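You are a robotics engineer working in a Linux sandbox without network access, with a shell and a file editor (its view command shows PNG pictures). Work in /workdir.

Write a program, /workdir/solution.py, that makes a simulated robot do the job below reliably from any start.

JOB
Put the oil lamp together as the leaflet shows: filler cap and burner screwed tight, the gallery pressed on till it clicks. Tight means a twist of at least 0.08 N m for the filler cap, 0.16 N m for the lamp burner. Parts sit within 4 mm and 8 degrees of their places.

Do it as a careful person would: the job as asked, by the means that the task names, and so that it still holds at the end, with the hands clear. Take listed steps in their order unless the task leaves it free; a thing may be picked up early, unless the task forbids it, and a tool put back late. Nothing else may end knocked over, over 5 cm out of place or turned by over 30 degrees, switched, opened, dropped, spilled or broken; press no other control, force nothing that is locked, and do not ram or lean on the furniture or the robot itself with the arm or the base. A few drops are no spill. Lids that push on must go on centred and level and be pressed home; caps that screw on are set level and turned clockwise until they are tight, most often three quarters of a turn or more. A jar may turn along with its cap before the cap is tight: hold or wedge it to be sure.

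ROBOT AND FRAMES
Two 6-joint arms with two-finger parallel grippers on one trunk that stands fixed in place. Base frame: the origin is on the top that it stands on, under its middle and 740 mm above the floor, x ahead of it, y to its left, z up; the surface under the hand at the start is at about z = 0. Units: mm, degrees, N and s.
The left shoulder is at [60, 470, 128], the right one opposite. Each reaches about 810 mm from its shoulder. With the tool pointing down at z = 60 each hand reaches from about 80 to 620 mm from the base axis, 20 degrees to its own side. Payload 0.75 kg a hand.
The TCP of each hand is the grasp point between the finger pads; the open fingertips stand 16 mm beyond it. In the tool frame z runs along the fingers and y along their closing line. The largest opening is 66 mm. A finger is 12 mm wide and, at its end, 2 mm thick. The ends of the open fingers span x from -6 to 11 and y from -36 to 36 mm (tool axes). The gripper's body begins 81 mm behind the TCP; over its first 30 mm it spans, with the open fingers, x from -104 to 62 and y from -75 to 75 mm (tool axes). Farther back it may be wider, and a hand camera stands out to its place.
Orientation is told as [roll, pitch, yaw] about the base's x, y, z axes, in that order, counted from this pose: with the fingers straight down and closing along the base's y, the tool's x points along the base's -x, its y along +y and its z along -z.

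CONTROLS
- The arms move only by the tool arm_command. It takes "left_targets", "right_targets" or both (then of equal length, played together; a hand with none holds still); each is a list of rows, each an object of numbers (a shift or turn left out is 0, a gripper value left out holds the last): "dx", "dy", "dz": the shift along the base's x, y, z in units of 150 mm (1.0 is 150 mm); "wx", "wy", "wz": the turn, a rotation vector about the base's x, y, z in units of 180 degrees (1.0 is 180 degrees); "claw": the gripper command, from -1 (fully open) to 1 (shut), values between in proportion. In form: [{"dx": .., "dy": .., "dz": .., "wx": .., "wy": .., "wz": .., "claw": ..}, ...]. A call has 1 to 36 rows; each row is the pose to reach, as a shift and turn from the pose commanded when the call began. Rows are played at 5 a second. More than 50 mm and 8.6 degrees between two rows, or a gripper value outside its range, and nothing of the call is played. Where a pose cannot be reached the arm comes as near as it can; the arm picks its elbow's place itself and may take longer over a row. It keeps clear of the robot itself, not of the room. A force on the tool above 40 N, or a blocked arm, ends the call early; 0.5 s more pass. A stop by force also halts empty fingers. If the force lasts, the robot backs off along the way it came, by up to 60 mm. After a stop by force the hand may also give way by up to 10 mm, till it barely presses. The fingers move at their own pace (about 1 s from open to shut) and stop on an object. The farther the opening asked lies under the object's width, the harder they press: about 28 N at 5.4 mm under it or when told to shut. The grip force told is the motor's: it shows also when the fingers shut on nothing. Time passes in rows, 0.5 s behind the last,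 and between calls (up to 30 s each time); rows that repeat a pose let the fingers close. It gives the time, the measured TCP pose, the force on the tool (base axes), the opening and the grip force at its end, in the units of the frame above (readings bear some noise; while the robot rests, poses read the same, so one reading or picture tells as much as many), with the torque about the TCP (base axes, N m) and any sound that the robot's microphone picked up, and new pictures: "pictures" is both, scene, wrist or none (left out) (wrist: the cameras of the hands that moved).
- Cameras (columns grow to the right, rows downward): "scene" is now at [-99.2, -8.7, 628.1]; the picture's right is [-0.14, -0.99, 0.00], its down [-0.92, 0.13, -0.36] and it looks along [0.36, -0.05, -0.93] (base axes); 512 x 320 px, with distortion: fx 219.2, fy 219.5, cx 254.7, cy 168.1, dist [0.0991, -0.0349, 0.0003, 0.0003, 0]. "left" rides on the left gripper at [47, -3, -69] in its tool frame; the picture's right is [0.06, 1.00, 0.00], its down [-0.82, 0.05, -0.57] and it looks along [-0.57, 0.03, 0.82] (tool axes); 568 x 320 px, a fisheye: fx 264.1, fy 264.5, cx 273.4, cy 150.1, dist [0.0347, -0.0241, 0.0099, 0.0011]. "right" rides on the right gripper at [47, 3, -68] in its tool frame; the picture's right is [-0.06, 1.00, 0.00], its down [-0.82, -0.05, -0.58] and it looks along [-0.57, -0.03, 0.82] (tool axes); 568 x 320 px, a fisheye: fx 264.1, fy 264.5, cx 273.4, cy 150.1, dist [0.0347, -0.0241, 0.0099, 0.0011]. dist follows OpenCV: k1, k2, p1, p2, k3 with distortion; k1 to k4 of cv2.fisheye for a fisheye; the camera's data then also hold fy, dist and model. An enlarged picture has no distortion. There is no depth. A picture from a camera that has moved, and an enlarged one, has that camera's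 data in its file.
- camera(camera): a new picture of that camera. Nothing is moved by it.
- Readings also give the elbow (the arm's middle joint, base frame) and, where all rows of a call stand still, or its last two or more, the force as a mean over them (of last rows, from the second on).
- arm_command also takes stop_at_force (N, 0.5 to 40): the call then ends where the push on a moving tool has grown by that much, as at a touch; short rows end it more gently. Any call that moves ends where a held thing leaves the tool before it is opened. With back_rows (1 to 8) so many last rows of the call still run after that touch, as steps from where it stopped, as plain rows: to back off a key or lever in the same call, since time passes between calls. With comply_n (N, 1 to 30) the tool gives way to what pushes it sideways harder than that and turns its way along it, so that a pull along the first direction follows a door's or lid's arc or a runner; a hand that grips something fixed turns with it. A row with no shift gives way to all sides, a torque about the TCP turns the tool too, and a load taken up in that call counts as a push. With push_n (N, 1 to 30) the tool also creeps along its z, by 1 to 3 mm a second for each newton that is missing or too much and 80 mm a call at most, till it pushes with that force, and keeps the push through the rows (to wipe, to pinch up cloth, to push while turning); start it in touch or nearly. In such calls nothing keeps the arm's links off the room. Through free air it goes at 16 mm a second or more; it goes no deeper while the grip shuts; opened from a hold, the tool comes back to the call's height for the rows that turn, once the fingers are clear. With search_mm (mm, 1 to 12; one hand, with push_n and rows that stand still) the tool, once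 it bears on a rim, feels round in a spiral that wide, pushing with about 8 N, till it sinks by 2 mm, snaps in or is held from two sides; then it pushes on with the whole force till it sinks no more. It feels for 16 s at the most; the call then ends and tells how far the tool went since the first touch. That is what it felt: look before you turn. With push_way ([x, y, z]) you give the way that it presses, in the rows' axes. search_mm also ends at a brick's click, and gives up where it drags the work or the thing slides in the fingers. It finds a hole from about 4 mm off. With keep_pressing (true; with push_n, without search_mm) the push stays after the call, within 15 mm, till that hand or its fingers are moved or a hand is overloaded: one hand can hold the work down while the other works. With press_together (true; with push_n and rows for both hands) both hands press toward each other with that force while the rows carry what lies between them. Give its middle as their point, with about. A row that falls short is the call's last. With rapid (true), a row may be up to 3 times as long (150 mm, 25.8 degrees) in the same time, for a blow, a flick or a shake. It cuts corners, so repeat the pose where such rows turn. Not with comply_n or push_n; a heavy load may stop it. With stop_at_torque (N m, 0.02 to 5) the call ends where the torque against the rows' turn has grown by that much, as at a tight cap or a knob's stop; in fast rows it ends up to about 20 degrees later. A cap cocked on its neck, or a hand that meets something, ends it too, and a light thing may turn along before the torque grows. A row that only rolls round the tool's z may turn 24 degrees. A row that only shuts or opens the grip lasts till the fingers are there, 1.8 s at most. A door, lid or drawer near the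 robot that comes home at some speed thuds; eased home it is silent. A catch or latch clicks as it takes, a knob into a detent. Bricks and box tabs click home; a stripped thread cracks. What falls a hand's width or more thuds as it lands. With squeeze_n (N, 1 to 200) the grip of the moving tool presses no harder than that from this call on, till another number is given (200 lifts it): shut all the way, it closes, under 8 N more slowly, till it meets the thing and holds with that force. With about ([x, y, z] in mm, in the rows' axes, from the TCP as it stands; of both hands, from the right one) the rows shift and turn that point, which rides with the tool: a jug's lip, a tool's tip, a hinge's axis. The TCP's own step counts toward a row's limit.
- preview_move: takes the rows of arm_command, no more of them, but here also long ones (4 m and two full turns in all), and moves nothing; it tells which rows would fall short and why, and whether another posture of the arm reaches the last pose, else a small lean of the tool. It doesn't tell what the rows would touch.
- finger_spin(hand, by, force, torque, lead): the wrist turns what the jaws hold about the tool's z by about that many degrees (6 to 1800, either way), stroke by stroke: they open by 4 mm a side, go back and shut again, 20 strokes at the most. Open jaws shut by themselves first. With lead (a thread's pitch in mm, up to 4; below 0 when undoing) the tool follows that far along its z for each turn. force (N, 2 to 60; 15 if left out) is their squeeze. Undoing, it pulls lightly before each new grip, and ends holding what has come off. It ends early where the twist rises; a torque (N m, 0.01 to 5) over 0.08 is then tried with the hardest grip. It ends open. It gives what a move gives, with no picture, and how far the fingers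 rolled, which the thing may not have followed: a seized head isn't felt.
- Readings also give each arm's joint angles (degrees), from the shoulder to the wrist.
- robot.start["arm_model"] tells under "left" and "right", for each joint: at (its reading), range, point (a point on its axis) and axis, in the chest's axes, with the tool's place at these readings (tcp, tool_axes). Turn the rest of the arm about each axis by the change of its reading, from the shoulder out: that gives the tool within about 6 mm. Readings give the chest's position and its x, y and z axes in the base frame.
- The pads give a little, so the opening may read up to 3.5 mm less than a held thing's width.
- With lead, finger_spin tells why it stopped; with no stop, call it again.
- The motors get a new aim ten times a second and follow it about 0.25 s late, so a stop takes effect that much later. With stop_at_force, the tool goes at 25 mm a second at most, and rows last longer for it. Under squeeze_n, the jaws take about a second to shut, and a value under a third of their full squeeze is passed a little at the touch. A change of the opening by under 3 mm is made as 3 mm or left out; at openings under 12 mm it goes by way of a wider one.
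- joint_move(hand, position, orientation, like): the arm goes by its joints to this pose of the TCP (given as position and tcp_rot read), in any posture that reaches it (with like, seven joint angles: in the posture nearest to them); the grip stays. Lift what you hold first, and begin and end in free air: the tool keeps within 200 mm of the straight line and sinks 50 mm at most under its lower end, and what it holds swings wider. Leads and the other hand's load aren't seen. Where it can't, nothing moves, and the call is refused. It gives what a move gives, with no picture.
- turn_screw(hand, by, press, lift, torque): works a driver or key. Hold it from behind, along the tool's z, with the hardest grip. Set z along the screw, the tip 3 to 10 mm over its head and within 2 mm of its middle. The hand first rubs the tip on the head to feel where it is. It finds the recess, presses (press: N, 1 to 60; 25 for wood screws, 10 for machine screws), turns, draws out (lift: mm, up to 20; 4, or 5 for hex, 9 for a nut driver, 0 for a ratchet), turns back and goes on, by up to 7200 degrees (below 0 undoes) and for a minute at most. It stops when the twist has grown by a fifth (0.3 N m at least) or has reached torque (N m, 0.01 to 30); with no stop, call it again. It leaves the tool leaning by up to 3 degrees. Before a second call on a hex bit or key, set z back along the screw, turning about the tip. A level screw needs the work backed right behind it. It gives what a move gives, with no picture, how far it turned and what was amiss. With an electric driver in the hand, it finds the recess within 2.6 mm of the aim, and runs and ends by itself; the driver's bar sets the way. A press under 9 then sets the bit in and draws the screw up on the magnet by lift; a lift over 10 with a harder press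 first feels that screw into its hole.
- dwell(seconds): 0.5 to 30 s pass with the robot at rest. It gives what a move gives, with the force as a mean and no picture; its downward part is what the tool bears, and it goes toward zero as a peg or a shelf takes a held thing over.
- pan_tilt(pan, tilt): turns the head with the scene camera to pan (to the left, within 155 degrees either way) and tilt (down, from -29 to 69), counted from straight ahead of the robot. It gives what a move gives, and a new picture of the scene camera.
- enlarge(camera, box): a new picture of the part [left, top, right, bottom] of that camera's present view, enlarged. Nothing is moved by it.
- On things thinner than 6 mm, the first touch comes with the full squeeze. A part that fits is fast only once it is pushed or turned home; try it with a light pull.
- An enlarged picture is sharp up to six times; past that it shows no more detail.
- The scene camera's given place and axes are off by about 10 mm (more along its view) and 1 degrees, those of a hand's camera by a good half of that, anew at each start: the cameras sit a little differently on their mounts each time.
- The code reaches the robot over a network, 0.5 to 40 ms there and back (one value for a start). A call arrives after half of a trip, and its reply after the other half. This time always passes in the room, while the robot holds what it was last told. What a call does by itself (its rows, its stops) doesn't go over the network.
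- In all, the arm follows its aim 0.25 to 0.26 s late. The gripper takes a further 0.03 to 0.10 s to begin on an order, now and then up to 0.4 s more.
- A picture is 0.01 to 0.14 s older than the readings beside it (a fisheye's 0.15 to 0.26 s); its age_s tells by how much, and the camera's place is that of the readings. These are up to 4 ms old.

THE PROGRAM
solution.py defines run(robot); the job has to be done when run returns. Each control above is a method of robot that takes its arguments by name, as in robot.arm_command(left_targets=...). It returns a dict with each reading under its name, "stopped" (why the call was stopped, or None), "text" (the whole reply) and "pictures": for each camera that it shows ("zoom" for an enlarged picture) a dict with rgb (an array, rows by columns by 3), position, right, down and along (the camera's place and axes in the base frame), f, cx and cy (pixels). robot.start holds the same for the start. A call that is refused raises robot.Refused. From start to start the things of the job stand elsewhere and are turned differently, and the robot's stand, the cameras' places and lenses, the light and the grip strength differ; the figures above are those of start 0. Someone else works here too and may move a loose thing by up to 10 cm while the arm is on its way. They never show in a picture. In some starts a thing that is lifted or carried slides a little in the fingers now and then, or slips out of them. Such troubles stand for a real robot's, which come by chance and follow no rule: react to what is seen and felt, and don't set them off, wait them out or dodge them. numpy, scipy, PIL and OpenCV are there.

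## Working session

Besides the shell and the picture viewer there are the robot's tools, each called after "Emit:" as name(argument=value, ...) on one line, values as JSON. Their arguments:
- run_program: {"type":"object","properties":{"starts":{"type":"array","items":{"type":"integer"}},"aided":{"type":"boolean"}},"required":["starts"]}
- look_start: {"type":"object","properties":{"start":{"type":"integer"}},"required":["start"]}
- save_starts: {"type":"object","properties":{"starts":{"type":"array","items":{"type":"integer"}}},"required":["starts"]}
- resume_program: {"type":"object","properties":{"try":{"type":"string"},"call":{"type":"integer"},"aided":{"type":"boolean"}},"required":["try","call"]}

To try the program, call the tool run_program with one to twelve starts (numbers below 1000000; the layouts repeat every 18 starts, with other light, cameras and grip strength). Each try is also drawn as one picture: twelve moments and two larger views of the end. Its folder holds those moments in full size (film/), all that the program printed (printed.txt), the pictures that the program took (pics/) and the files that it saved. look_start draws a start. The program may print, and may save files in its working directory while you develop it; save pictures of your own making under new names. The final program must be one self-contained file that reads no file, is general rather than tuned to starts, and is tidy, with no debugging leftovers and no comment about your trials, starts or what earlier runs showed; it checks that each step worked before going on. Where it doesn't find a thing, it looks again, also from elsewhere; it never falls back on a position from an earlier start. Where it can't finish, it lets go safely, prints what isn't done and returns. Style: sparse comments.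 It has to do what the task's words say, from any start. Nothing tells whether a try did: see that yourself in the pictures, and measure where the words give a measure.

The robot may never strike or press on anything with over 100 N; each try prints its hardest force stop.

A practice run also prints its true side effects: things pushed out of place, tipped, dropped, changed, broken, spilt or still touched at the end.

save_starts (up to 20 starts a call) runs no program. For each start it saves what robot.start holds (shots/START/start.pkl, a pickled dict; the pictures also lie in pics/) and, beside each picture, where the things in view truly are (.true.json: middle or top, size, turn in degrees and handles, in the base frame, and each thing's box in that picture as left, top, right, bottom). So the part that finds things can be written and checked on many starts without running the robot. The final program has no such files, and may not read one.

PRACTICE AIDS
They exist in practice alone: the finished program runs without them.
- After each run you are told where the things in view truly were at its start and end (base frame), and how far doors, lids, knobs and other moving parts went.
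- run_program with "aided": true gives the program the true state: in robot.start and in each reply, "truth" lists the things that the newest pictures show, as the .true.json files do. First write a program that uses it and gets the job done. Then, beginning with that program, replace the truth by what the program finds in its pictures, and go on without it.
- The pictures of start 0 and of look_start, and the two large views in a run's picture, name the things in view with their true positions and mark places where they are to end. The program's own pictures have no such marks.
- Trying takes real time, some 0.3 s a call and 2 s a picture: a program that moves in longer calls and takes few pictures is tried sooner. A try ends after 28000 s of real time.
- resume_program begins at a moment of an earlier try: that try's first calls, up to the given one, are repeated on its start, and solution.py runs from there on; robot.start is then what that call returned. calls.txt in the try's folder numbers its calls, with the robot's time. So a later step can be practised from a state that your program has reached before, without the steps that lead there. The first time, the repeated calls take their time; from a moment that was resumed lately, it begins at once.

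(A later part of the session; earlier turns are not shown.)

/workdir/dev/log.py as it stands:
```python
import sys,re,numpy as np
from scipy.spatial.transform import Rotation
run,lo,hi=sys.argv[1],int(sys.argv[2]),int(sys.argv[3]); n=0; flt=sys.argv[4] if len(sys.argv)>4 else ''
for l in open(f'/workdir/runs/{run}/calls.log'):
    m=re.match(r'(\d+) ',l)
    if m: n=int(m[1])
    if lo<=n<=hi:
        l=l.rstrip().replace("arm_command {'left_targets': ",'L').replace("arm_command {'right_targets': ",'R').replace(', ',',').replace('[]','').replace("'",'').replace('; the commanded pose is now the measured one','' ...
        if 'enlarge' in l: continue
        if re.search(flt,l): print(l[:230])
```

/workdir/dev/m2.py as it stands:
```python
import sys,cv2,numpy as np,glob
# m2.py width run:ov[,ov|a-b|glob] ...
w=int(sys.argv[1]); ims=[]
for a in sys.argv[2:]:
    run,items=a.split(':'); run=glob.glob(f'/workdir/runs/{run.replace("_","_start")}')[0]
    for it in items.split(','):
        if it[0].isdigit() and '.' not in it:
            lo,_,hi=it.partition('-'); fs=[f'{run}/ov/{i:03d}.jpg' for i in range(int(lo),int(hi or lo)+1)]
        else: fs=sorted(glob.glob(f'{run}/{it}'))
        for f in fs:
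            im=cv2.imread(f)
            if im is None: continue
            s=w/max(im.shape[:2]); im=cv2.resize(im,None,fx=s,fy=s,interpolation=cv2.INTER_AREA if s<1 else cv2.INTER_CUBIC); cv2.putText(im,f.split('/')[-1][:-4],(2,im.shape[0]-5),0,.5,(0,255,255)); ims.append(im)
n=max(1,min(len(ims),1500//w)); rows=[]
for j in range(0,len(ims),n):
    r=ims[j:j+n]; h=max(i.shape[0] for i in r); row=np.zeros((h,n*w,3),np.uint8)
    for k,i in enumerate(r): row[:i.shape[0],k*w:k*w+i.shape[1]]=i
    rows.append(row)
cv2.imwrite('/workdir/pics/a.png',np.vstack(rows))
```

```bash
cd /workdir
grep -v "^   >>" runs/043_start53/printed.txt | cut -c1-200 | head -30; python3 dev/log.py 043_start53 560 668 | grep -v "1} .*o [0-9. ]*$" | cut -c1-215 | sed 's/# recover.*/# recover/' | head -90
```

```text
Trying again: the cap is not where it was.
   [87] ov33
c0.20 c0.23 b0.26 b0.31 Trying again: the gallery caught on the way down.
   [598] ov133
Trying again: the gallery caught on the way down.
   [617] ov141
Trying again: no clear way for the left arm.
   [645] ov142
Trying again: no clear way for the left arm.
   [651] ov142
Trying again: no clear way for the left arm.
   [657] ov142
Trying again: no clear way for the left arm.
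   [663] ov142
The right hand could not draw back: stopped in row 5 (right hand): the force on the tool passed its limit at 40 N (the readings are from after the stop) (hand on the other arm); the commanded pose is 
Trying again: stopped in row 4 (right hand): the force on the tool passed its limit at 41 N (the readings are from after the stop) (hand on the other arm); the commanded pose is now the measured one.
   [669] ov142
Giving up: stopped in row 6 (right hand): the force on the tool passed its limit at 40 N (the readings are from after the stop) (hand on the other arm); the commanded pose is now the measured one.
Not put on: gallery, chimney, shade.
   [674] ov142
total 888s, robot 898.3, calls 679
   ov123 left f1236 fon100 bur79 rin83 wic93 spr99
# mounted spreader truth [258.0,116.0,128.0] t0 [112.0,145.0] est [256.8 117.5 128.8]
# mount gallery
# grasp gallery right 30
562 L18} 759.7 [213.6,452.8,274.5] [-2.6,-1.6,-1.2] F [5.3,-1.7,5.1] T [-0.08,-0.25,-0.04] o 65.8 0.0 
563 R22} 764.6 [190.5,-250.3,73.8] [-0.8,-30.1,104.4] F [-0.1,0.7,4.5] T [-0.08,0.23,0.14] o 65.8 0.1 
   ov124 right f853 gal88
   ov125 right f669 gal93
577 R2,squeeze_n: 200} 775.8 [181.5,-224.2,28.2] [-1.4,-29.6,104.7] F [-0.7,0.9,-0.6] T [0.15,-0.09,-0.09] o 49.8 32.8 
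578 R8} 777.9 [181.7,-223.2,57.7] [-1.2,-29.1,104.5] F [1.2,1.2,-8.0] T [0.1,-0.19,-0.15] o 49.8 33.0 
579 R20} 782.5 [251.7,115.7,196.2] [-0.4,-31.5,70.4] F [-3.7,-14.2,-3.9] T [0.28,-0.03,0.0] o 49.8 33.2 
   ov126 right f452 fon83 bur78 rin83 wic88 spr94 gal89
# joint gallery right [ 4.2 69.6  0.3] truth [256.0,113.0,181.0] t0 [166.0,195.0] est [255.4 114.9 180.1]
582 R7} 790.0 [251.6,120.1,194.8] [-0.4,-31.6,70.4] F [4.2,12.7,3.8] T [-0.27,0.12,-0.04] o 49.8 32.9 
   ov127 right f444 fon85 bur78 rin84 wic91 spr91 gal86
# joint gallery right [ 1.8 68.2  0.5] truth [256.0,117.0,179.0] t0 [165.0,193.0] est [255.4 119.6 178.8]
   ov128 left f609 fon88 bur65 rin71 wic84 spr85 gal78
   ov129 left f609 fon88 bur67 rin71 wic83 spr85 gal79
# joint gallery left [ 1.6 68.8  0.7] truth [256.0,117.0,179.0] t0 [165.0,193.0] est [254.9 120.5 179.4]
585 R10} 794.0 [252.7,123.1,163.9] [0.3,-31.7,70.0] F [2.1,8.1,14.4] T [-0.4,0.06,-0.04] o 49.8 33.1 
   ov130 right f491 fon85 bur76 rin82 wic100 gal91
# joint gallery right [ 3.8 37.2  0.5] truth [256.0,120.0,148.0] t0 [134.0,162.0] est [255.4 123.3 147.8]
   ov131 left f774 fon90 bur74 rin65 wic91 gal98
# joint gallery left [ 4.4 37.6  0.7] truth [256.0,120.0,148.0] t0 [134.0,162.0] est [255.3 124.1 148.2]
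   ov132 right f489 fon84 bur78 rin81 wic100 gal89
# joint gallery right [ 2.9 37.   0.7] truth [257.0,120.0,148.0] t1 [133.0,162.0] est [255.9 122.9 147.5]
   ov133 left f783 fon88 bur73 rin63 wic95 gal97
# joint gallery left [ 3.7 37.2  0.8] truth [257.0,120.0,148.0] t1 [133.0,162.0] est [256.1 123.8 147.8]
# recover
601 R9} 806.1 [253.5,119.4,182.8] [-0.4,-32.0,70.8] F [-4.2,-13.9,-4.4] T [0.26,-0.03,-0.02] o 49.8 32.9 
602 L17} 810.3 [215.2,449.8,271.3] [-2.9,-1.5,-0.9] F [1.3,-1.4,-6.4] T [0.01,-0.23,0.08] o 65.8 0.0 
603 R9} 812.6 [258.1,118.9,196.0] [-1.3,-33.6,101.4] F [-2.8,-4.9,-0.3] T [0.05,-0.07,-0.04] o 49.8 32.9 
   ov134 right f431 fon97 bur70 rin84 wic86 spr88 gal91
# joint gallery right [ 2.  69.7  0.4] truth [260.0,116.0,181.0] t0 [167.0,195.0] est [259.  119.  180.3]
605 L23} 818.5 [172.9,115.7,156.4] [-1.5,-61.2,1.5] F [0.2,6.3,2.0] T [0.15,-0.07,0.21] o 65.8 0.0 
606 R7} 820.5 [255.5,119.2,183.7] [-0.7,-33.2,100.8] F [7.9,17.9,2.9] T [-0.26,0.07,0.08] o 49.8 32.4 
   ov135 right f453 fon94 bur67 rin84 wic93 spr79 gal87
# joint gallery right [ 0.9 57.4  0.6] truth [257.0,117.0,168.0] t0 [154.0,183.0] est [256.2 119.2 168. ]
   ov136 left f656 fon63 bur66 rin71 wic76 spr88 gal84
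   ov137 left f656 fon63 bur67 rin71 wic76 spr88 gal79
# joint gallery left [ 1.  58.   0.4] truth [257.0,117.0,168.0] t0 [154.0,183.0] est [256.1 120.2 168.5]
609 R8} 823.8 [256.2,120.0,163.2] [-0.7,-33.9,100.6] F [3.3,6.6,7.3] T [-0.34,0.05,0.02] o 49.8 33.3 
   ov138 right f492 fon93 bur71 rin83 wic100 gal92
# joint gallery right [ 1.1 36.8  0.4] truth [258.0,118.0,148.0] t0 [134.0,162.0] est [256.7 120.6 147.4]
   ov139 left f780 fon61 bur68 rin65 wic94 gal97
# joint gallery left [ 1.8 37.3  0.4] truth [258.0,118.0,148.0] t0 [134.0,162.0] est [256.6 121.3 147.9]
   ov140 right f492 fon98 bur75 rin82 wic100 gal92
# joint gallery right [ 0.9 36.5  1.1] truth [258.0,118.0,148.0] t1 [133.0,163.0] est [256.8 120.2 147.1]
   ov141 left f783 fon65 bur65 rin66 wic96 gal93
# joint gallery left [ 1.7 37.5  1.1] truth [258.0,118.0,148.0] t1 [133.0,163.0] est [256.8 121.2 148.1]
# recover
620 R9} 832.4 [256.4,118.3,187.8] [-1.9,-34.4,101.8] F [-5.2,-11.5,-4.4] T [0.23,-0.08,-0.07] o 49.8 32.9 
621 R14} 837.0 [188.1,158.3,124.9] [-2.1,-34.8,92.3] F [12.4,-13.9,14.6] T [-0.01,1.84,1.44] o 49.8 32.7 [right hand out of reach,approached as far as the arm can: row 7 (row 7: the arm would meet the other arm; sho
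   ov142 right f697 fon12 rin40 gal98
623 R28} 839.0 [186.5,158.5,124.9] [-1.9,-36.7,90.8] F [18.6,-6.5,14.4] T [-0.68,2.2,1.69] o 49.8 32.8 [right hand out of reach,approached as far as the arm can: row 6 (row 6: the arm would meet the other arm; short
628 R1} 842.6 [186.0,158.5,124.5] [-2.0,-36.8,90.8] F [18.4,-13.1,9.8] T [-0.2,2.08,1.53] o 49.8 33.4 [right hand out of reach,approached as far as the arm can: row 1 (row 1: the arm would meet the other arm; short 
642 R3} 852.8 [185.7,158.5,123.9] [-2.5,-36.9,91.1] F [14.3,-21.3,3.8] T [0.24,1.32,0.98] o 64.4 0.0 [right hand out of reach,approached as far as the arm can: row 1 (row 1: the arm would meet the other arm; short b
643 R11} 853.5 [185.7,158.4,124.0] [-2.6,-36.8,91.1] F [16.0,-19.3,5.3] T [0.34,1.63,1.21] o 64.6 0.0 [right hand out of reach,approached as far as the arm can: row 1 (row 1: the arm would meet the other arm; short 
# grasp gallery left 20
645 R21} 854.8 [185.7,158.4,124.0] [-2.6,-36.8,91.2] F [17.7,-11.0,7.2] T [0.24,1.62,1.18] o 64.6 0.0 [right hand out of reach,approached as far as the arm can: row 1 (row 1: the arm would meet the other arm; short 
# recover
646 L1} 857.0 [163.4,121.1,147.6] [3.8,-59.6,-3.3] F [-15.0,16.2,-6.6] T [0.14,-1.09,-0.44] o 66.1 0.4 [left hand out of reach,approached as far as the arm can: row 1 (row 1: the arm would meet the other arm; short 
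647 L11} 857.8 [163.2,121.1,147.7] [3.8,-59.6,-3.3] F [-11.1,17.1,-11.2] T [0.06,-0.87,-0.68] o 66.1 0.8 [left hand out of reach,approached as far as the arm can: row 1 (row 1: the arm would meet the other arm; shor
648 R1} 858.5 [184.9,158.5,124.2] [-2.6,-36.8,91.2] F [17.6,-11.6,8.6] T [-0.1,1.51,1.21] o 64.6 0.1 [right hand out of reach,approached as far as the arm can: row 1 (row 1: the arm would meet the other arm; short b
649 R11} 859.2 [184.4,158.2,124.3] [-2.5,-36.8,91.1] F [19.0,3.8,8.9] T [-0.41,1.35,0.88] o 64.6 0.0 [right hand out of reach,approached as far as the arm can: row 1 (row 1: the arm would meet the other arm; short b
# grasp gallery left 20
651 R21} 860.5 [183.9,157.8,124.5] [-2.5,-36.8,91.0] F [19.7,0.0,8.8] T [-0.2,1.65,1.11] o 64.6 0.0 [right hand out of reach,approached as far as the arm can: row 1 (row 1: the arm would meet the other arm; short by
# recover
653 L11} 863.5 [161.5,120.3,148.7] [3.7,-59.6,-3.3] F [-14.2,6.7,-10.4] T [0.44,-0.72,-0.21] o 66.1 1.1 [left hand out of reach,approached as far as the arm can: row 1 (row 1: the arm would meet the other arm; short
654 R1} 864.2 [183.0,157.5,124.7] [-2.4,-36.7,91.0] F [17.4,-1.2,8.4] T [-0.43,1.38,0.81] o 64.4 0.0 [right hand out of reach,approached as far as the arm can: row 1 (row 1: the arm would meet the other arm; short b
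655 R11} 864.9 [181.4,156.0,124.9] [-2.0,-36.6,90.5] F [20.3,10.7,6.0] T [-0.91,1.23,0.55] o 64.4 0.1 [right hand out of reach,approached as far as the arm can: row 1 (row 1: the arm would meet the other arm; short 
# grasp gallery left 20
657 R21} 866.2 [181.1,155.4,125.0] [-1.9,-36.5,90.3] F [19.7,11.5,6.5] T [-0.99,1.28,0.61] o 64.4 0.0 [right hand out of reach,approached as far as the arm can: row 1 (row 1: the arm would meet the other arm; short 
# recover
659 L11} 869.4 [159.4,117.3,152.2] [3.4,-59.9,-4.3] F [-14.9,1.1,-12.1] T [0.86,-0.78,0.33] o 66.1 1.0 [left hand out of reach,approached as far as the arm can: row 2 (row 2: the arm would meet the other arm; short 
660 R1} 870.1 [180.4,155.1,127.2] [-1.6,-36.7,89.8] F [18.9,2.5,5.3] T [-0.68,1.21,0.32] o 64.1 0.0 [right hand out of reach,approached as far as the arm can: row 1 (row 1: the arm would meet the other arm; short by
661 R11} 871.1 [178.4,151.7,129.4] [-1.2,-36.5,89.0] F [19.8,17.7,4.8] T [-1.5,1.25,0.08] o 64.4 0.0 [right hand out of reach,approached as far as the arm can: row 2 (row 2: the arm would meet the other arm; short b
# grasp gallery left 20
663 R21} 872.3 [178.1,151.5,129.9] [-1.2,-36.5,88.9] F [20.9,13.6,3.7] T [-1.25,1.49,0.25] o 64.4 0.0 [right hand out of reach,approached as far as the arm can: row 1 (row 1: the arm would meet the other arm; short 
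# recover
665 L11} 875.3 [156.8,112.7,159.8] [3.0,-60.1,-6.2] F [-15.9,-5.0,-10.8] T [1.44,-0.53,0.84] o 66.1 0.8 [left hand out of reach,approached as far as the arm can: row 1 (row 1: the arm would meet the other arm; short
666 R1} 876.0 [177.2,150.8,134.1] [-0.8,-36.8,88.3] F [18.0,8.1,5.9] T [-1.54,1.23,-0.18] o 63.7 0.0 [right hand out of reach,approached as far as the arm can: row 1 (row 1: the arm would meet the other arm; short b
667 R11} 877.5 [171.4,140.3,144.3] [-0.3,-36.7,88.0] F [-1.9,-14.3,-4.7] T [0.35,0.0,0.0] o 64.9 0.5 [stops so far: 1,the hardest at 40 N,stopped in row 5 (right hand): the force on the tool passed its limit at 40 N
# grasp gallery left 20
```

```bash
cd /workdir && python3 dev/log.py 043_start46 478 556 'joint|grasp|short|[LR][0-9][0-9]*}.*o 2[0-9]' | sed 's/# recover.*/# recover/' | cut -c1-150 | awk 'NR<48'; echo; python3 dev/log.py 043_start73 80 360 'grasp|[LR]1[01]}' | cut -c1-120 | grep -v recover | head -24;  python3 dev/log.py 043_start73 86 111 | cut -c1-120 | awk 'NR%3==0'
```

```text
478 R8} 664.6 [185.2,58.1,52.2] [-1.7,-7.5,71.7] F [-0.4,-1.2,-4.9] T [0.25,-0.08,0.01] o 20.4 32.6 
479 R19} 669.1 [323.1,-6.5,173.6] [-2.5,-7.9,49.8] F [-7.4,-11.4,-3.2] T [0.2,-0.13,0.02] o 20.4 33.0 
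# joint wick right [ 1.6 45.7  0.7] truth [313.0,0.0,164.0] t1 [151.0,177.0] est [318.5   3.4 163.9]
482 R7} 677.1 [323.9,-4.2,165.5] [-1.8,-8.6,50.1] F [7.5,12.2,2.9] T [-0.28,0.08,-0.06] o 20.4 33.0 
# joint wick right [ 1.9 38.   0.2] truth [314.0,3.0,157.0] t0 [144.0,170.0] est [319.5   6.  156.2]
# joint wick left [ 2.3 38.3  0.3] truth [314.0,3.0,157.0] t0 [144.0,170.0] est [319.4   6.6 156.5]
485 R1} 678.7 [324.0,-5.6,161.7] [-1.8,-8.4,50.1] F [7.4,15.4,3.0] T [-0.25,0.08,0.02] o 20.4 33.3 
486 R1} 679.5 [324.2,-6.0,159.5] [-1.8,-8.4,50.1] F [7.3,13.6,3.2] T [-0.25,0.08,-0.03] o 20.4 33.0 
487 R1} 680.2 [324.1,-7.0,157.4] [-1.8,-8.3,50.1] F [6.6,13.7,3.3] T [-0.27,0.09,0.0] o 20.4 33.0 
488 R1} 680.9 [324.4,-6.7,157.1] [-1.8,-8.5,50.1] F [5.9,14.1,2.5] T [-0.29,0.1,-0.05] o 20.4 33.0 
489 R1} 681.6 [324.3,-6.4,156.6] [-1.5,-8.5,50.1] F [6.2,13.1,3.4] T [-0.29,0.08,-0.03] o 20.4 33.5 
490 R1} 682.4 [324.4,-6.9,154.0] [-1.5,-8.5,50.1] F [7.0,13.1,3.3] T [-0.27,0.09,-0.02] o 20.4 32.8 
491 R1} 683.1 [324.7,-6.9,152.9] [-1.5,-8.6,50.1] F [6.1,11.9,2.9] T [-0.25,0.07,-0.03] o 20.4 32.8 
492 R1} 683.8 [324.8,-6.7,152.2] [-1.5,-8.7,50.1] F [6.6,11.9,5.3] T [-0.29,0.13,-0.03] o 20.4 32.2 
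493 R1} 684.6 [324.8,-6.7,152.2] [-1.5,-8.7,50.1] F [6.3,12.2,5.8] T [-0.25,0.11,0.01] o 20.4 33.4 
494 R1} 685.3 [324.8,-6.8,152.2] [-1.4,-9.0,50.1] F [6.5,11.0,5.6] T [-0.23,0.09,-0.03] o 20.4 33.0 
495 R1} 686.0 [324.8,-6.8,152.2] [-1.4,-9.2,50.1] F [6.3,10.4,7.4] T [-0.25,0.17,0.01] o 20.4 33.2 
496 R1} 686.8 [324.8,-6.8,152.3] [-1.4,-9.2,50.1] F [-0.5,-1.7,-0.8] T [0.29,-0.16,-0.04] o 20.4 33.2 
497 R1} 687.5 [324.7,-7.0,152.3] [-1.4,-9.2,50.1] F [2.8,5.2,3.1] T [-0.09,0.06,0.02] o 20.4 33.3 
498 R1} 688.2 [324.8,-6.9,152.2] [-1.4,-9.2,50.1] F [5.4,9.3,10.6] T [-0.22,0.17,0.0] o 20.4 32.8 
499 R1} 688.9 [324.8,-6.9,152.2] [-1.3,-9.4,50.1] F [4.2,8.2,10.6] T [-0.24,0.2,-0.02] o 20.4 32.7 
# joint wick right [ 0.6 24.9  1.2] truth [315.0,1.0,143.0] t1 [130.0,156.0] est [320.4   3.8 143.1]
# joint wick left [ 0.9 24.9  1. ] truth [315.0,1.0,143.0] t1 [130.0,156.0] est [320.8   4.1 143.2]
503 R1} 691.3 [324.8,-6.7,152.1] [-1.3,-9.6,50.1] F [4.6,8.3,4.0] T [-0.12,0.18,-0.01] o 20.4 32.7 
504 R7} 693.2 [324.9,-7.4,164.7] [-1.4,-9.3,50.0] F [-3.4,-6.1,-5.3] T [0.27,-0.1,0.01] o 20.4 32.9 
506 R9} 700.5 [323.7,-5.8,171.5] [-0.1,-7.7,80.2] F [-5.3,-7.7,-2.2] T [0.04,0.0,0.01] o 20.4 32.9 
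# joint wick right [ 0.7 44.1  0.3] truth [315.0,1.0,163.0] t0 [149.0,176.0] est [320.1   3.9 162.3]
509 R7} 708.6 [322.5,-5.0,164.0] [-0.4,-7.6,80.3] F [7.4,14.6,3.5] T [-0.21,0.15,-0.01] o 20.4 32.8 
# joint wick right [ 0.8 37.   0.5] truth [314.0,2.0,155.0] t1 [142.0,168.0] est [319.    4.9 155.3]
# joint wick left [ 0.9 37.4  0.2] truth [314.0,2.0,155.0] t1 [142.0,169.0] est [319.    5.1 155.7]
512 R1} 710.1 [322.6,-5.0,164.3] [-0.2,-7.8,80.2] F [3.5,8.5,-0.3] T [-0.19,0.08,-0.01] o 20.4 33.0 
513 R1} 710.9 [323.2,-5.1,162.3] [-0.2,-7.8,80.2] F [6.6,11.2,3.2] T [-0.26,0.09,-0.04] o 20.4 32.7 
514 R1} 711.6 [322.9,-5.6,160.3] [-0.2,-7.8,80.2] F [5.7,12.0,3.6] T [-0.24,0.08,-0.01] o 20.4 33.2 
515 R1} 712.3 [323.4,-5.8,158.0] [-0.2,-7.8,80.2] F [7.2,12.3,3.5] T [-0.28,0.11,-0.01] o 20.4 33.0 
516 R1} 713.0 [323.7,-5.4,157.8] [-0.2,-8.0,80.2] F [6.4,12.0,4.0] T [-0.28,0.12,-0.03] o 20.4 33.5 
517 R1} 713.9 [323.7,-5.3,157.2] [-0.2,-8.1,80.7] F [3.1,7.3,1.5] T [-0.08,0.01,-0.02] o 20.4 32.3 
518 R1} 714.6 [323.8,-5.7,155.7] [-0.2,-8.0,80.7] F [5.2,10.0,2.8] T [-0.28,0.09,0.01] o 20.4 33.4 
519 R1} 715.3 [324.1,-6.0,155.7] [-0.2,-8.0,80.3] F [3.6,6.2,1.4] T [-0.02,0.09,0.07] o 20.4 32.8 
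520 R1} 716.1 [324.0,-6.3,154.0] [-0.2,-7.9,80.3] F [5.2,8.9,4.0] T [-0.21,0.15,0.0] o 20.4 33.4 
521 R1} 716.8 [323.9,-6.2,152.3] [-0.2,-7.9,80.3] F [4.7,8.3,2.8] T [-0.21,0.15,0.02] o 20.4 33.1 
522 R1} 717.5 [324.0,-6.0,151.8] [-0.3,-8.1,80.2] F [6.3,9.0,7.7] T [-0.23,0.2,0.03] o 20.4 32.3 
523 R1} 718.3 [324.0,-6.0,151.8] [-0.3,-8.2,80.2] F [5.8,9.7,8.5] T [-0.18,0.19,0.02] o 20.4 33.1 
524 R1} 719.0 [323.9,-5.9,151.8] [-0.5,-8.2,80.4] F [5.5,8.1,8.7] T [-0.19,0.26,-0.06] o 20.4 32.1 
525 R1} 719.7 [323.8,-5.9,151.8] [-0.6,-8.3,80.4] F [4.4,5.8,8.5] T [-0.14,0.13,0.02] o 20.4 32.8 
526 R1} 720.5 [323.8,-5.9,151.8] [-0.7,-8.4,80.3] F [4.7,7.5,10.6] T [-0.28,0.15,0.03] o 20.4 33.2 
# joint wick right [ 0.4 24.9  1.2] truth [316.0,1.0,143.0] t1 [130.0,156.0] est [320.4   4.4 143.1]
# joint wick left [ 0.6 25.1  0.5] truth [316.0,1.0,143.0] t1 [130.0,156.0] est [320.5   4.8 143.4]

81 L11} 122.1 [176.7,61.0,124.7] [2.2,2.9,-77.1] F [0.4,1.4,-5.4] T [-0.19,-0.04,0.02] o 52.5 0.0 
# grasp cap left 0
88 L11} 135.7 [54.5,65.6,41.4] [0.3,-2.6,12.3] F [-1.1,-1.8,3.4] T [0.23,0.1,0.06] o 38.5 0.0 
114 L11} 156.3 [53.2,74.8,150.5] [3.8,-3.5,12.1] F [-0.4,-1.5,-3.9] T [0.12,0.06,0.0] o 38.5 0.0 
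# grasp cap left 0
120 L11} 161.6 [53.1,64.4,46.6] [0.1,-2.5,12.1] F [-0.2,-2.5,3.5] T [0.21,0.03,0.04] o 38.5 0.1 ["left hand out of reach
147 L11} 182.9 [57.2,82.7,147.7] [5.2,-3.5,12.2] F [0.3,-0.3,-5.4] T [-0.21,0.02,-0.02] o 38.5 0.2 
# grasp cap left 0
153 L11} 188.4 [53.5,65.7,43.5] [0.2,-2.5,11.9] F [0.4,-3.1,4.2] T [0.21,0.03,0.04] o 38.5 0.0 ["left hand out of reach,
179 L11} 208.9 [56.3,83.5,146.7] [2.3,-2.0,12.4] F [0.0,1.0,-5.7] T [-0.21,0.01,-0.02] o 38.5 0.1 
# grasp cap left 0
185 L11} 214.8 [54.3,66.2,39.3] [0.2,-2.3,12.2] F [0.3,-1.3,3.5] T [0.19,0.04,0.07] o 38.5 0.1 
209 L11} 233.9 [58.8,76.5,153.0] [1.1,-2.8,12.5] F [0.2,1.4,-6.5] T [-0.19,0.05,-0.04] o 38.5 0.2 
# grasp cap left 0
215 L11} 239.2 [54.4,64.5,43.3] [0.0,-2.3,12.1] F [-0.1,-2.8,3.7] T [0.21,0.03,0.06] o 38.5 0.0 ["left hand out of reach
# grasp cap left 0
273 L10} 295.0 [56.8,67.6,40.2] [0.3,-2.5,12.0] F [-1.1,-1.1,3.3] T [0.12,0.0,-0.01] o 38.5 0.0 
297 L11} 314.1 [63.0,75.8,146.2] [3.0,-3.7,10.6] F [0.7,1.8,-6.0] T [-0.25,0.01,0.04] o 38.5 0.1 
# grasp cap left 0
303 L11} 319.6 [53.4,65.7,42.9] [0.1,-2.5,12.4] F [0.7,-2.4,3.8] T [0.19,0.04,0.01] o 38.5 0.0 ["left hand out of reach,
327 L11} 338.7 [51.2,74.5,146.3] [3.4,-2.5,11.0] F [-0.8,0.3,-5.2] T [-0.24,-0.05,-0.03] o 38.5 0.0 
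# grasp cap left 0
333 L11} 344.1 [53.2,65.5,44.7] [0.3,-2.5,12.6] F [-0.3,1.0,2.2] T [0.04,0.0,-0.01] o 38.5 0.1 ["left hand out of reach,
360 L11} 365.4 [60.6,77.0,150.9] [2.9,-3.9,12.8] F [-0.2,1.1,-6.1] T [-0.18,0.05,0.0] o 38.5 0.0 
   ov34 left f954 sta100 cap95
92 L1} 138.2 [51.9,65.5,35.2] [0.5,-2.3,12.0] F [0.1,-1.6,2.2] T [0.09,-0.01,0.03] o 38.5 0.1 
95 L1} 140.4 [52.1,66.0,32.8] [0.4,-2.2,12.0] F [-1.0,0.0,3.3] T [0.21,0.0,0.04] o 38.5 0.1 
98 L1} 142.6 [52.2,66.4,32.0] [0.5,-2.3,12.0] F [0.4,-0.5,3.1] T [0.17,-0.02,0.04] o 38.5 0.1 
101 L1} 144.8 [52.2,66.7,31.6] [0.5,-2.3,12.0] F [0.2,0.3,2.4] T [0.17,0.0,-0.01] o 38.5 0.1 
104 L1} 147.0 [52.3,67.0,31.3] [0.6,-2.3,12.0] F [1.0,1.3,2.1] T [0.13,0.0,0.01] o 38.5 0.0 
107 L1} 149.2 [52.4,67.2,31.0] [0.6,-2.3,12.0] F [0.3,0.6,2.2] T [0.09,0.03,-0.01] o 38.5 0.1 
110 L1} 151.3 [52.4,67.1,30.8] [0.7,-2.3,12.0] F [0.4,1.5,1.9] T [0.11,0.03,0.01] o 38.5 0.0 
```

```bash
cd /workdir && python3 dev/m2.py 370 043_46:92,94,95,97,99,100,101,102
```

```text
(no output)
```

View /workdir/pics/a.png

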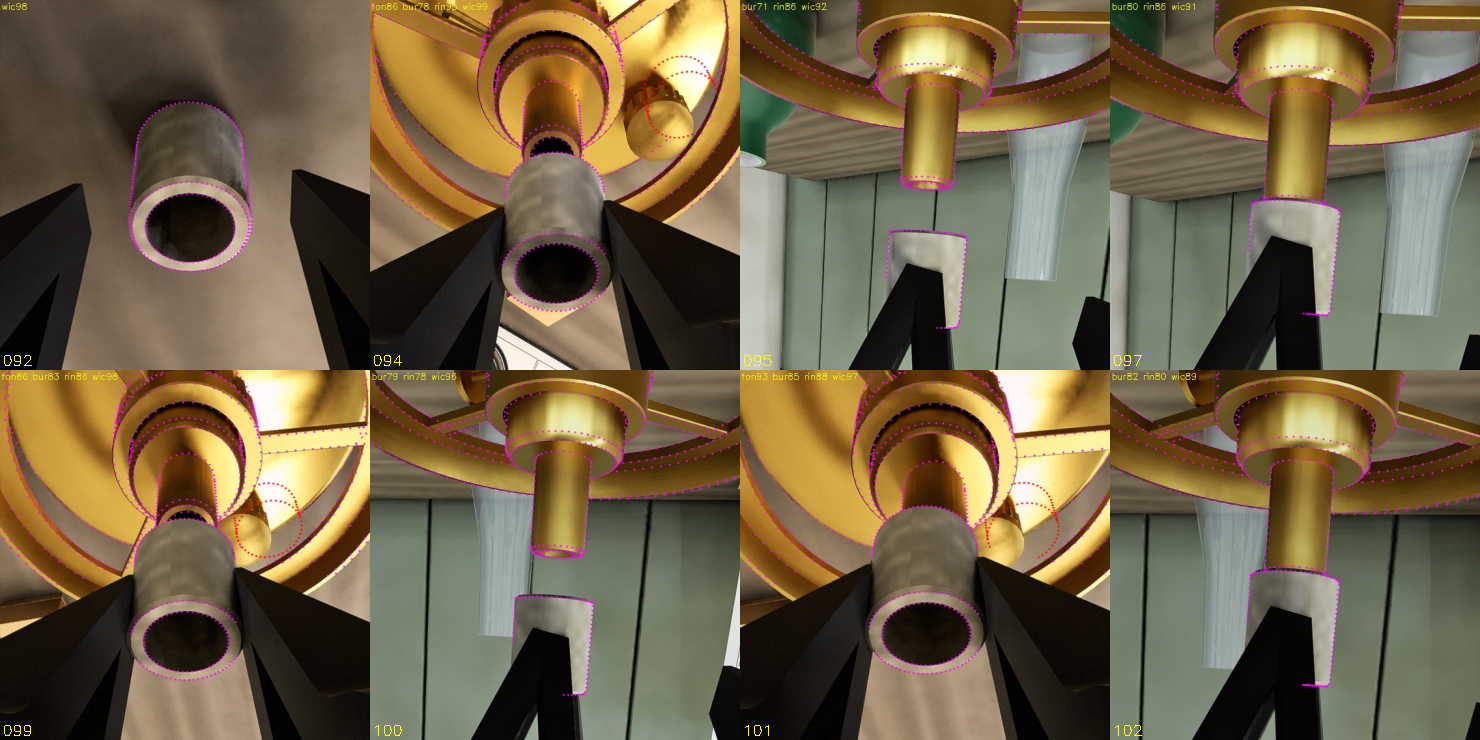

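```bash
cd /workdir && wc -l src/* && cat src/20_arm.py
```

```text
    83 src/10_geom.py
   203 src/20_arm.py
   160 src/30_vision.py
    61 src/35_parts.py
   273 src/40_belief.py
   204 src/45_scan.py
   175 src/50_room.py
   236 src/60_hands.py
   178 src/65_find.py
   284 src/70_moves.py
   195 src/75_fit.py
   170 src/80_job.py
  2222 total


# ---------------------------------------------------------------- arms

SIDES = {"left": 1, "right": -1}
OTHER = {"left": "right", "right": "left"}
UPPER = np.array([60.0, 0.0, 300.0])
FOREARM, HAND = 300.0, 200.0
LIMITS = np.array([[-150, 150], [-60, 70], [13, 172], [-175, 175], [12, 126], [-175, 175]], float)
FULL_OPEN = 66.0


def about(axis, degrees):
    """Rotations about one coordinate axis, for any number of angles."""
    a = np.radians(degrees)
    i, j = (axis + 1) % 3, (axis + 2) % 3
    R = np.zeros(np.shape(a) + (3, 3))
    R[..., axis, axis] = 1
    R[..., i, i] = R[..., j, j] = np.cos(a)
    R[..., j, i] = np.sin(a)
    R[..., i, j] = -np.sin(a)
    return R


def links(side, q):
    """TCP, tool axes, joint points and joint axes, from the shoulder."""
    q = np.moveaxis(np.asarray(q, float), -1, 0)
    waist = about(2, -side * q[0])
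    elbow = waist @ about(1, q[1]) @ UPPER
    fore = waist @ about(1, q[1] + q[2]) @ about(2, -side * q[3])
    wrist = elbow + FOREARM * fore[..., 2]
    R = fore @ about(1, q[4]) @ about(2, -side * q[5])
    points = np.stack([0 * elbow, 0 * elbow, elbow, wrist, wrist, wrist], -2)
    axes = np.stack([-side * waist[..., 2], waist[..., 1], waist[..., 1],
                     -side * fore[..., 2], fore[..., 1], -side * R[..., 2]], -2)
    return wrist + HAND * R[..., 2], R, points, axes


def forward(side, q):
    return Pose(*links(side, q)[:2])


def inverse(side, p, R):
    """Joint angles for TCP poses given from the shoulder; NaN where out of reach."""
    w = p - HAND * R[..., 2]
    waist = np.degrees(np.arctan2(w[..., 1], w[..., 0]))
    upper, crook = norm(UPPER), np.degrees(np.arctan2(UPPER[0], UPPER[2]))
    c = ((w * w).sum(-1) - upper ** 2 - FOREARM ** 2) / (2 * upper * FOREARM)
    bend = np.arccos(np.where(np.abs(c) < 1, c, np.nan))
    lean = np.degrees(np.arctan2(np.hypot(w[..., 0], w[..., 1]), w[..., 2])
                      - np.arctan2(FOREARM * np.sin(bend), upper + FOREARM * c))
    bend = np.degrees(bend)
    M = np.swapaxes(about(2, waist) @ about(1, lean + bend), -1, -2) @ R
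    twist = np.degrees(np.arctan2(M[..., 1, 2], M[..., 0, 2]))
    pitch = np.degrees(np.arccos(np.clip(M[..., 2, 2], -1, 1)))
    roll = np.degrees(np.arctan2(M[..., 2, 1], -M[..., 2, 0]))
    return np.stack([-side * waist, lean - crook, bend + crook, -side * twist, pitch, -side * roll], -1)


def slack(q):
    """Degrees left to the nearest joint limit."""
    return np.nan_to_num(np.minimum(q - LIMITS[:, 0], LIMITS[:, 1] - q).min(-1), nan=-99.0)


class Arm:
    """Plays joint paths as rows, leading each joint by its sag and its friction."""

    def __init__(self, link, name):
        self.link, self.name, self.side = link, name, SIDES[name]
        model = link.state["arm_model"][name]
        self.shoulder = np.array(link.state["chest position"]) + model["point"][1]
        self.load = 0.0
        self.aim = forward(self.side, self.q + self.give(self.q)[0])

    def reading(self, key):
        return np.array(self.link.state[f"{self.name}_{key}"], float)

    @property
    def opening(self):
        return float(self.reading("opening"))

    @property
    def pose(self):
        R = Rotation.from_euler("xyz", self.reading("tcp_rot"), degrees=True).as_matrix()
        return Pose(self.reading("position"), R @ DOWN)

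    @property
    def q(self):
        return self.joints_at(self.pose)

    @property
    def lead(self):
        q = self.q
        return wrap(np.nan_to_num(inverse(self.side, self.aim.p, self.aim.R) - q - self.give(q)[0]))

    def joints_at(self, pose):
        coarse = np.delete(self.reading("joint angles"), 2)
        fine = inverse(self.side, pose.p - self.shoulder, pose.R)
        return fine if np.all(np.abs(fine - coarse) < 3) else coarse

    def give(self, q):
        """Sag and half the friction band of each joint, in degrees."""
        tcp, _, points, axes = links(self.side, q)
        out = np.cross(axes[1], Z)
        elbow, wrist, tip = points[2] @ out, points[3] @ out, tcp @ out
        weight = 0.0098 * self.load
        at_elbow = 0.0115 * (wrist - elbow) + 0.003 * (tip - wrist) + weight * (tip - elbow)
        at_shoulder = at_elbow + (0.0188 + weight) * elbow
        sag = np.array([0, -0.2 * at_shoulder, -0.12 * at_elbow, 0, 0, 0])
        return sag, np.array([0.12, 0.38 + 0.09 * abs(at_shoulder), 0.35, 0.18, 0.22, 0.17])

    def play(self, path, hold=2, opening=None, touching=False, **options):
        """Follow joint angles, one set a row. Returns why it stopped, if it did."""
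        before = last = self.q
        band = self.give(before)[1]
        lead, way, aims = np.clip(self.lead, -band, band), np.zeros(6), []
        for q in path:
            sag, band = self.give(q)
            moving = np.abs(q - last) > 0.04
            way = np.where(moving, np.sign(q - last), way)
            last = np.where(moving, q, last)
            lead = np.where(way != 0, way * band, lead)
            aims.append(q + sag + lead)
        poses = self.spaced([self.aim] + [forward(self.side, a) for a in aims])
        poses += poses[-1:] * hold
        while len(poses) > 1:
            n = 36 if max(norm(poses[0].offset_to(p)[3:]) for p in poses[:37]) < 170 else 18
            stopped = self.send([poses[0].offset_to(p) for p in poses[1:n + 1]], opening, **options)
            if stopped:
                return stopped
            poses = poses[n:]
        if not touching:
            sag, band = self.give(self.q)
            slid = (way != 0) & ((np.abs(self.q - before) > 0.25) | (np.abs(self.q - path[-1]) < 0.05))
            self.aim = forward(self.side, self.q + sag + np.where(slid, way * band, np.clip(self.lead, -band, band)))
        return None

    @staticmethod
    def spaced(poses):
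        out = poses[:1]
        for a, b in zip(poses, poses[1:]):
            d = a.offset_to(b)
            n = int(max(norm(d[:3]) / 49, norm(d[3:]) / 8.4)) + 1
            out += [a.nudged(d * (i + 1) / n) for i in range(n)]
        return out

    def send(self, steps, opening=None, **options):
        rows = [dict(zip(("dx", "dy", "dz", "wx", "wy", "wz"), map(float, np.r_[d[:3] / 150, d[3:] / 180])))
                for d in steps]
        if opening is not None:
            for row in rows:
                row["claw"] = float(np.clip(1 - 2 * opening / FULL_OPEN, -1, 1))
        reply = self.link.call("arm_command", **{f"{self.name}_targets": rows}, **options)
        self.aim = forward(self.side, self.q) if reply["stopped"] else self.aim.nudged(steps[-1])
        return reply["stopped"]

    def settle(self, opening=None, press=0.0, **options):
        """Take the lead off the joints, so that they do not creep on; press is how far down to aim instead."""
        aim = forward(self.side, self.q + self.give(self.q)[0]).shifted(-press * Z)
        poses = self.spaced([self.aim, aim])[1:] + [aim] * (opening is not None)
        return self.send([self.aim.offset_to(pose) for pose in poses], opening, **options)

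    def roll(self, degrees, step, sink=0.0, **options):
        """Turn about the tool's own axis alone; positive is clockwise seen from behind."""
        n = int(np.ceil(abs(degrees) / step))
        whole = np.r_[sink * self.aim.axis, degrees * self.aim.axis]
        return self.send([whole * (i + 1) / n for i in range(n)], **options)

    def paced(self, path, speed=40.0):
        """Resample a dense joint path into rows that start and end gently."""
        path = np.vstack([self.q, path])
        tcp, R = links(self.side, path)[:2]
        cos = (np.einsum("nij,nij->n", R[1:], R[:-1]) - 1) / 2
        cost = np.maximum.reduce([np.linalg.norm(np.diff(tcp, axis=0), axis=1) / speed,
                                  np.degrees(np.arccos(np.clip(cos, -1, 1))) / min(8.0, speed / 3),
                                  np.abs(np.diff(path, axis=0)).max(1) / 12])
        s = np.r_[0, np.cumsum(cost + 1e-9)]
        n = int(np.ceil(s[-1])) + (2 if s[-1] > 0.5 else 0)
        pace = np.minimum(1, 0.35 * np.minimum(np.arange(n) + 1, n - np.arange(n)))
        at = np.cumsum(pace) / pace.sum() * s[-1]
        return np.stack([np.interp(at, s, column) for column in path.T], 1)


class Trouble(Exception):
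    """A step did not go as it should."""


class Link:
    """The robot, its latest readings and what it has heard."""

    def __init__(self, robot):
        self.robot = robot
        self.state = dict(robot.start)
        self.heard = ""

    def call(self, control, **arguments):
        try:
            reply = getattr(self.robot, control)(**arguments)
        except self.robot.Refused as refusal:
            raise Trouble(f"{control} was refused: {refusal}") from None
        self.state.update({k: v for k, v in reply.items() if k != "pictures"})
        self.heard += "".join(line for line in reply["text"].splitlines() if line.startswith("heard"))
        return reply
```

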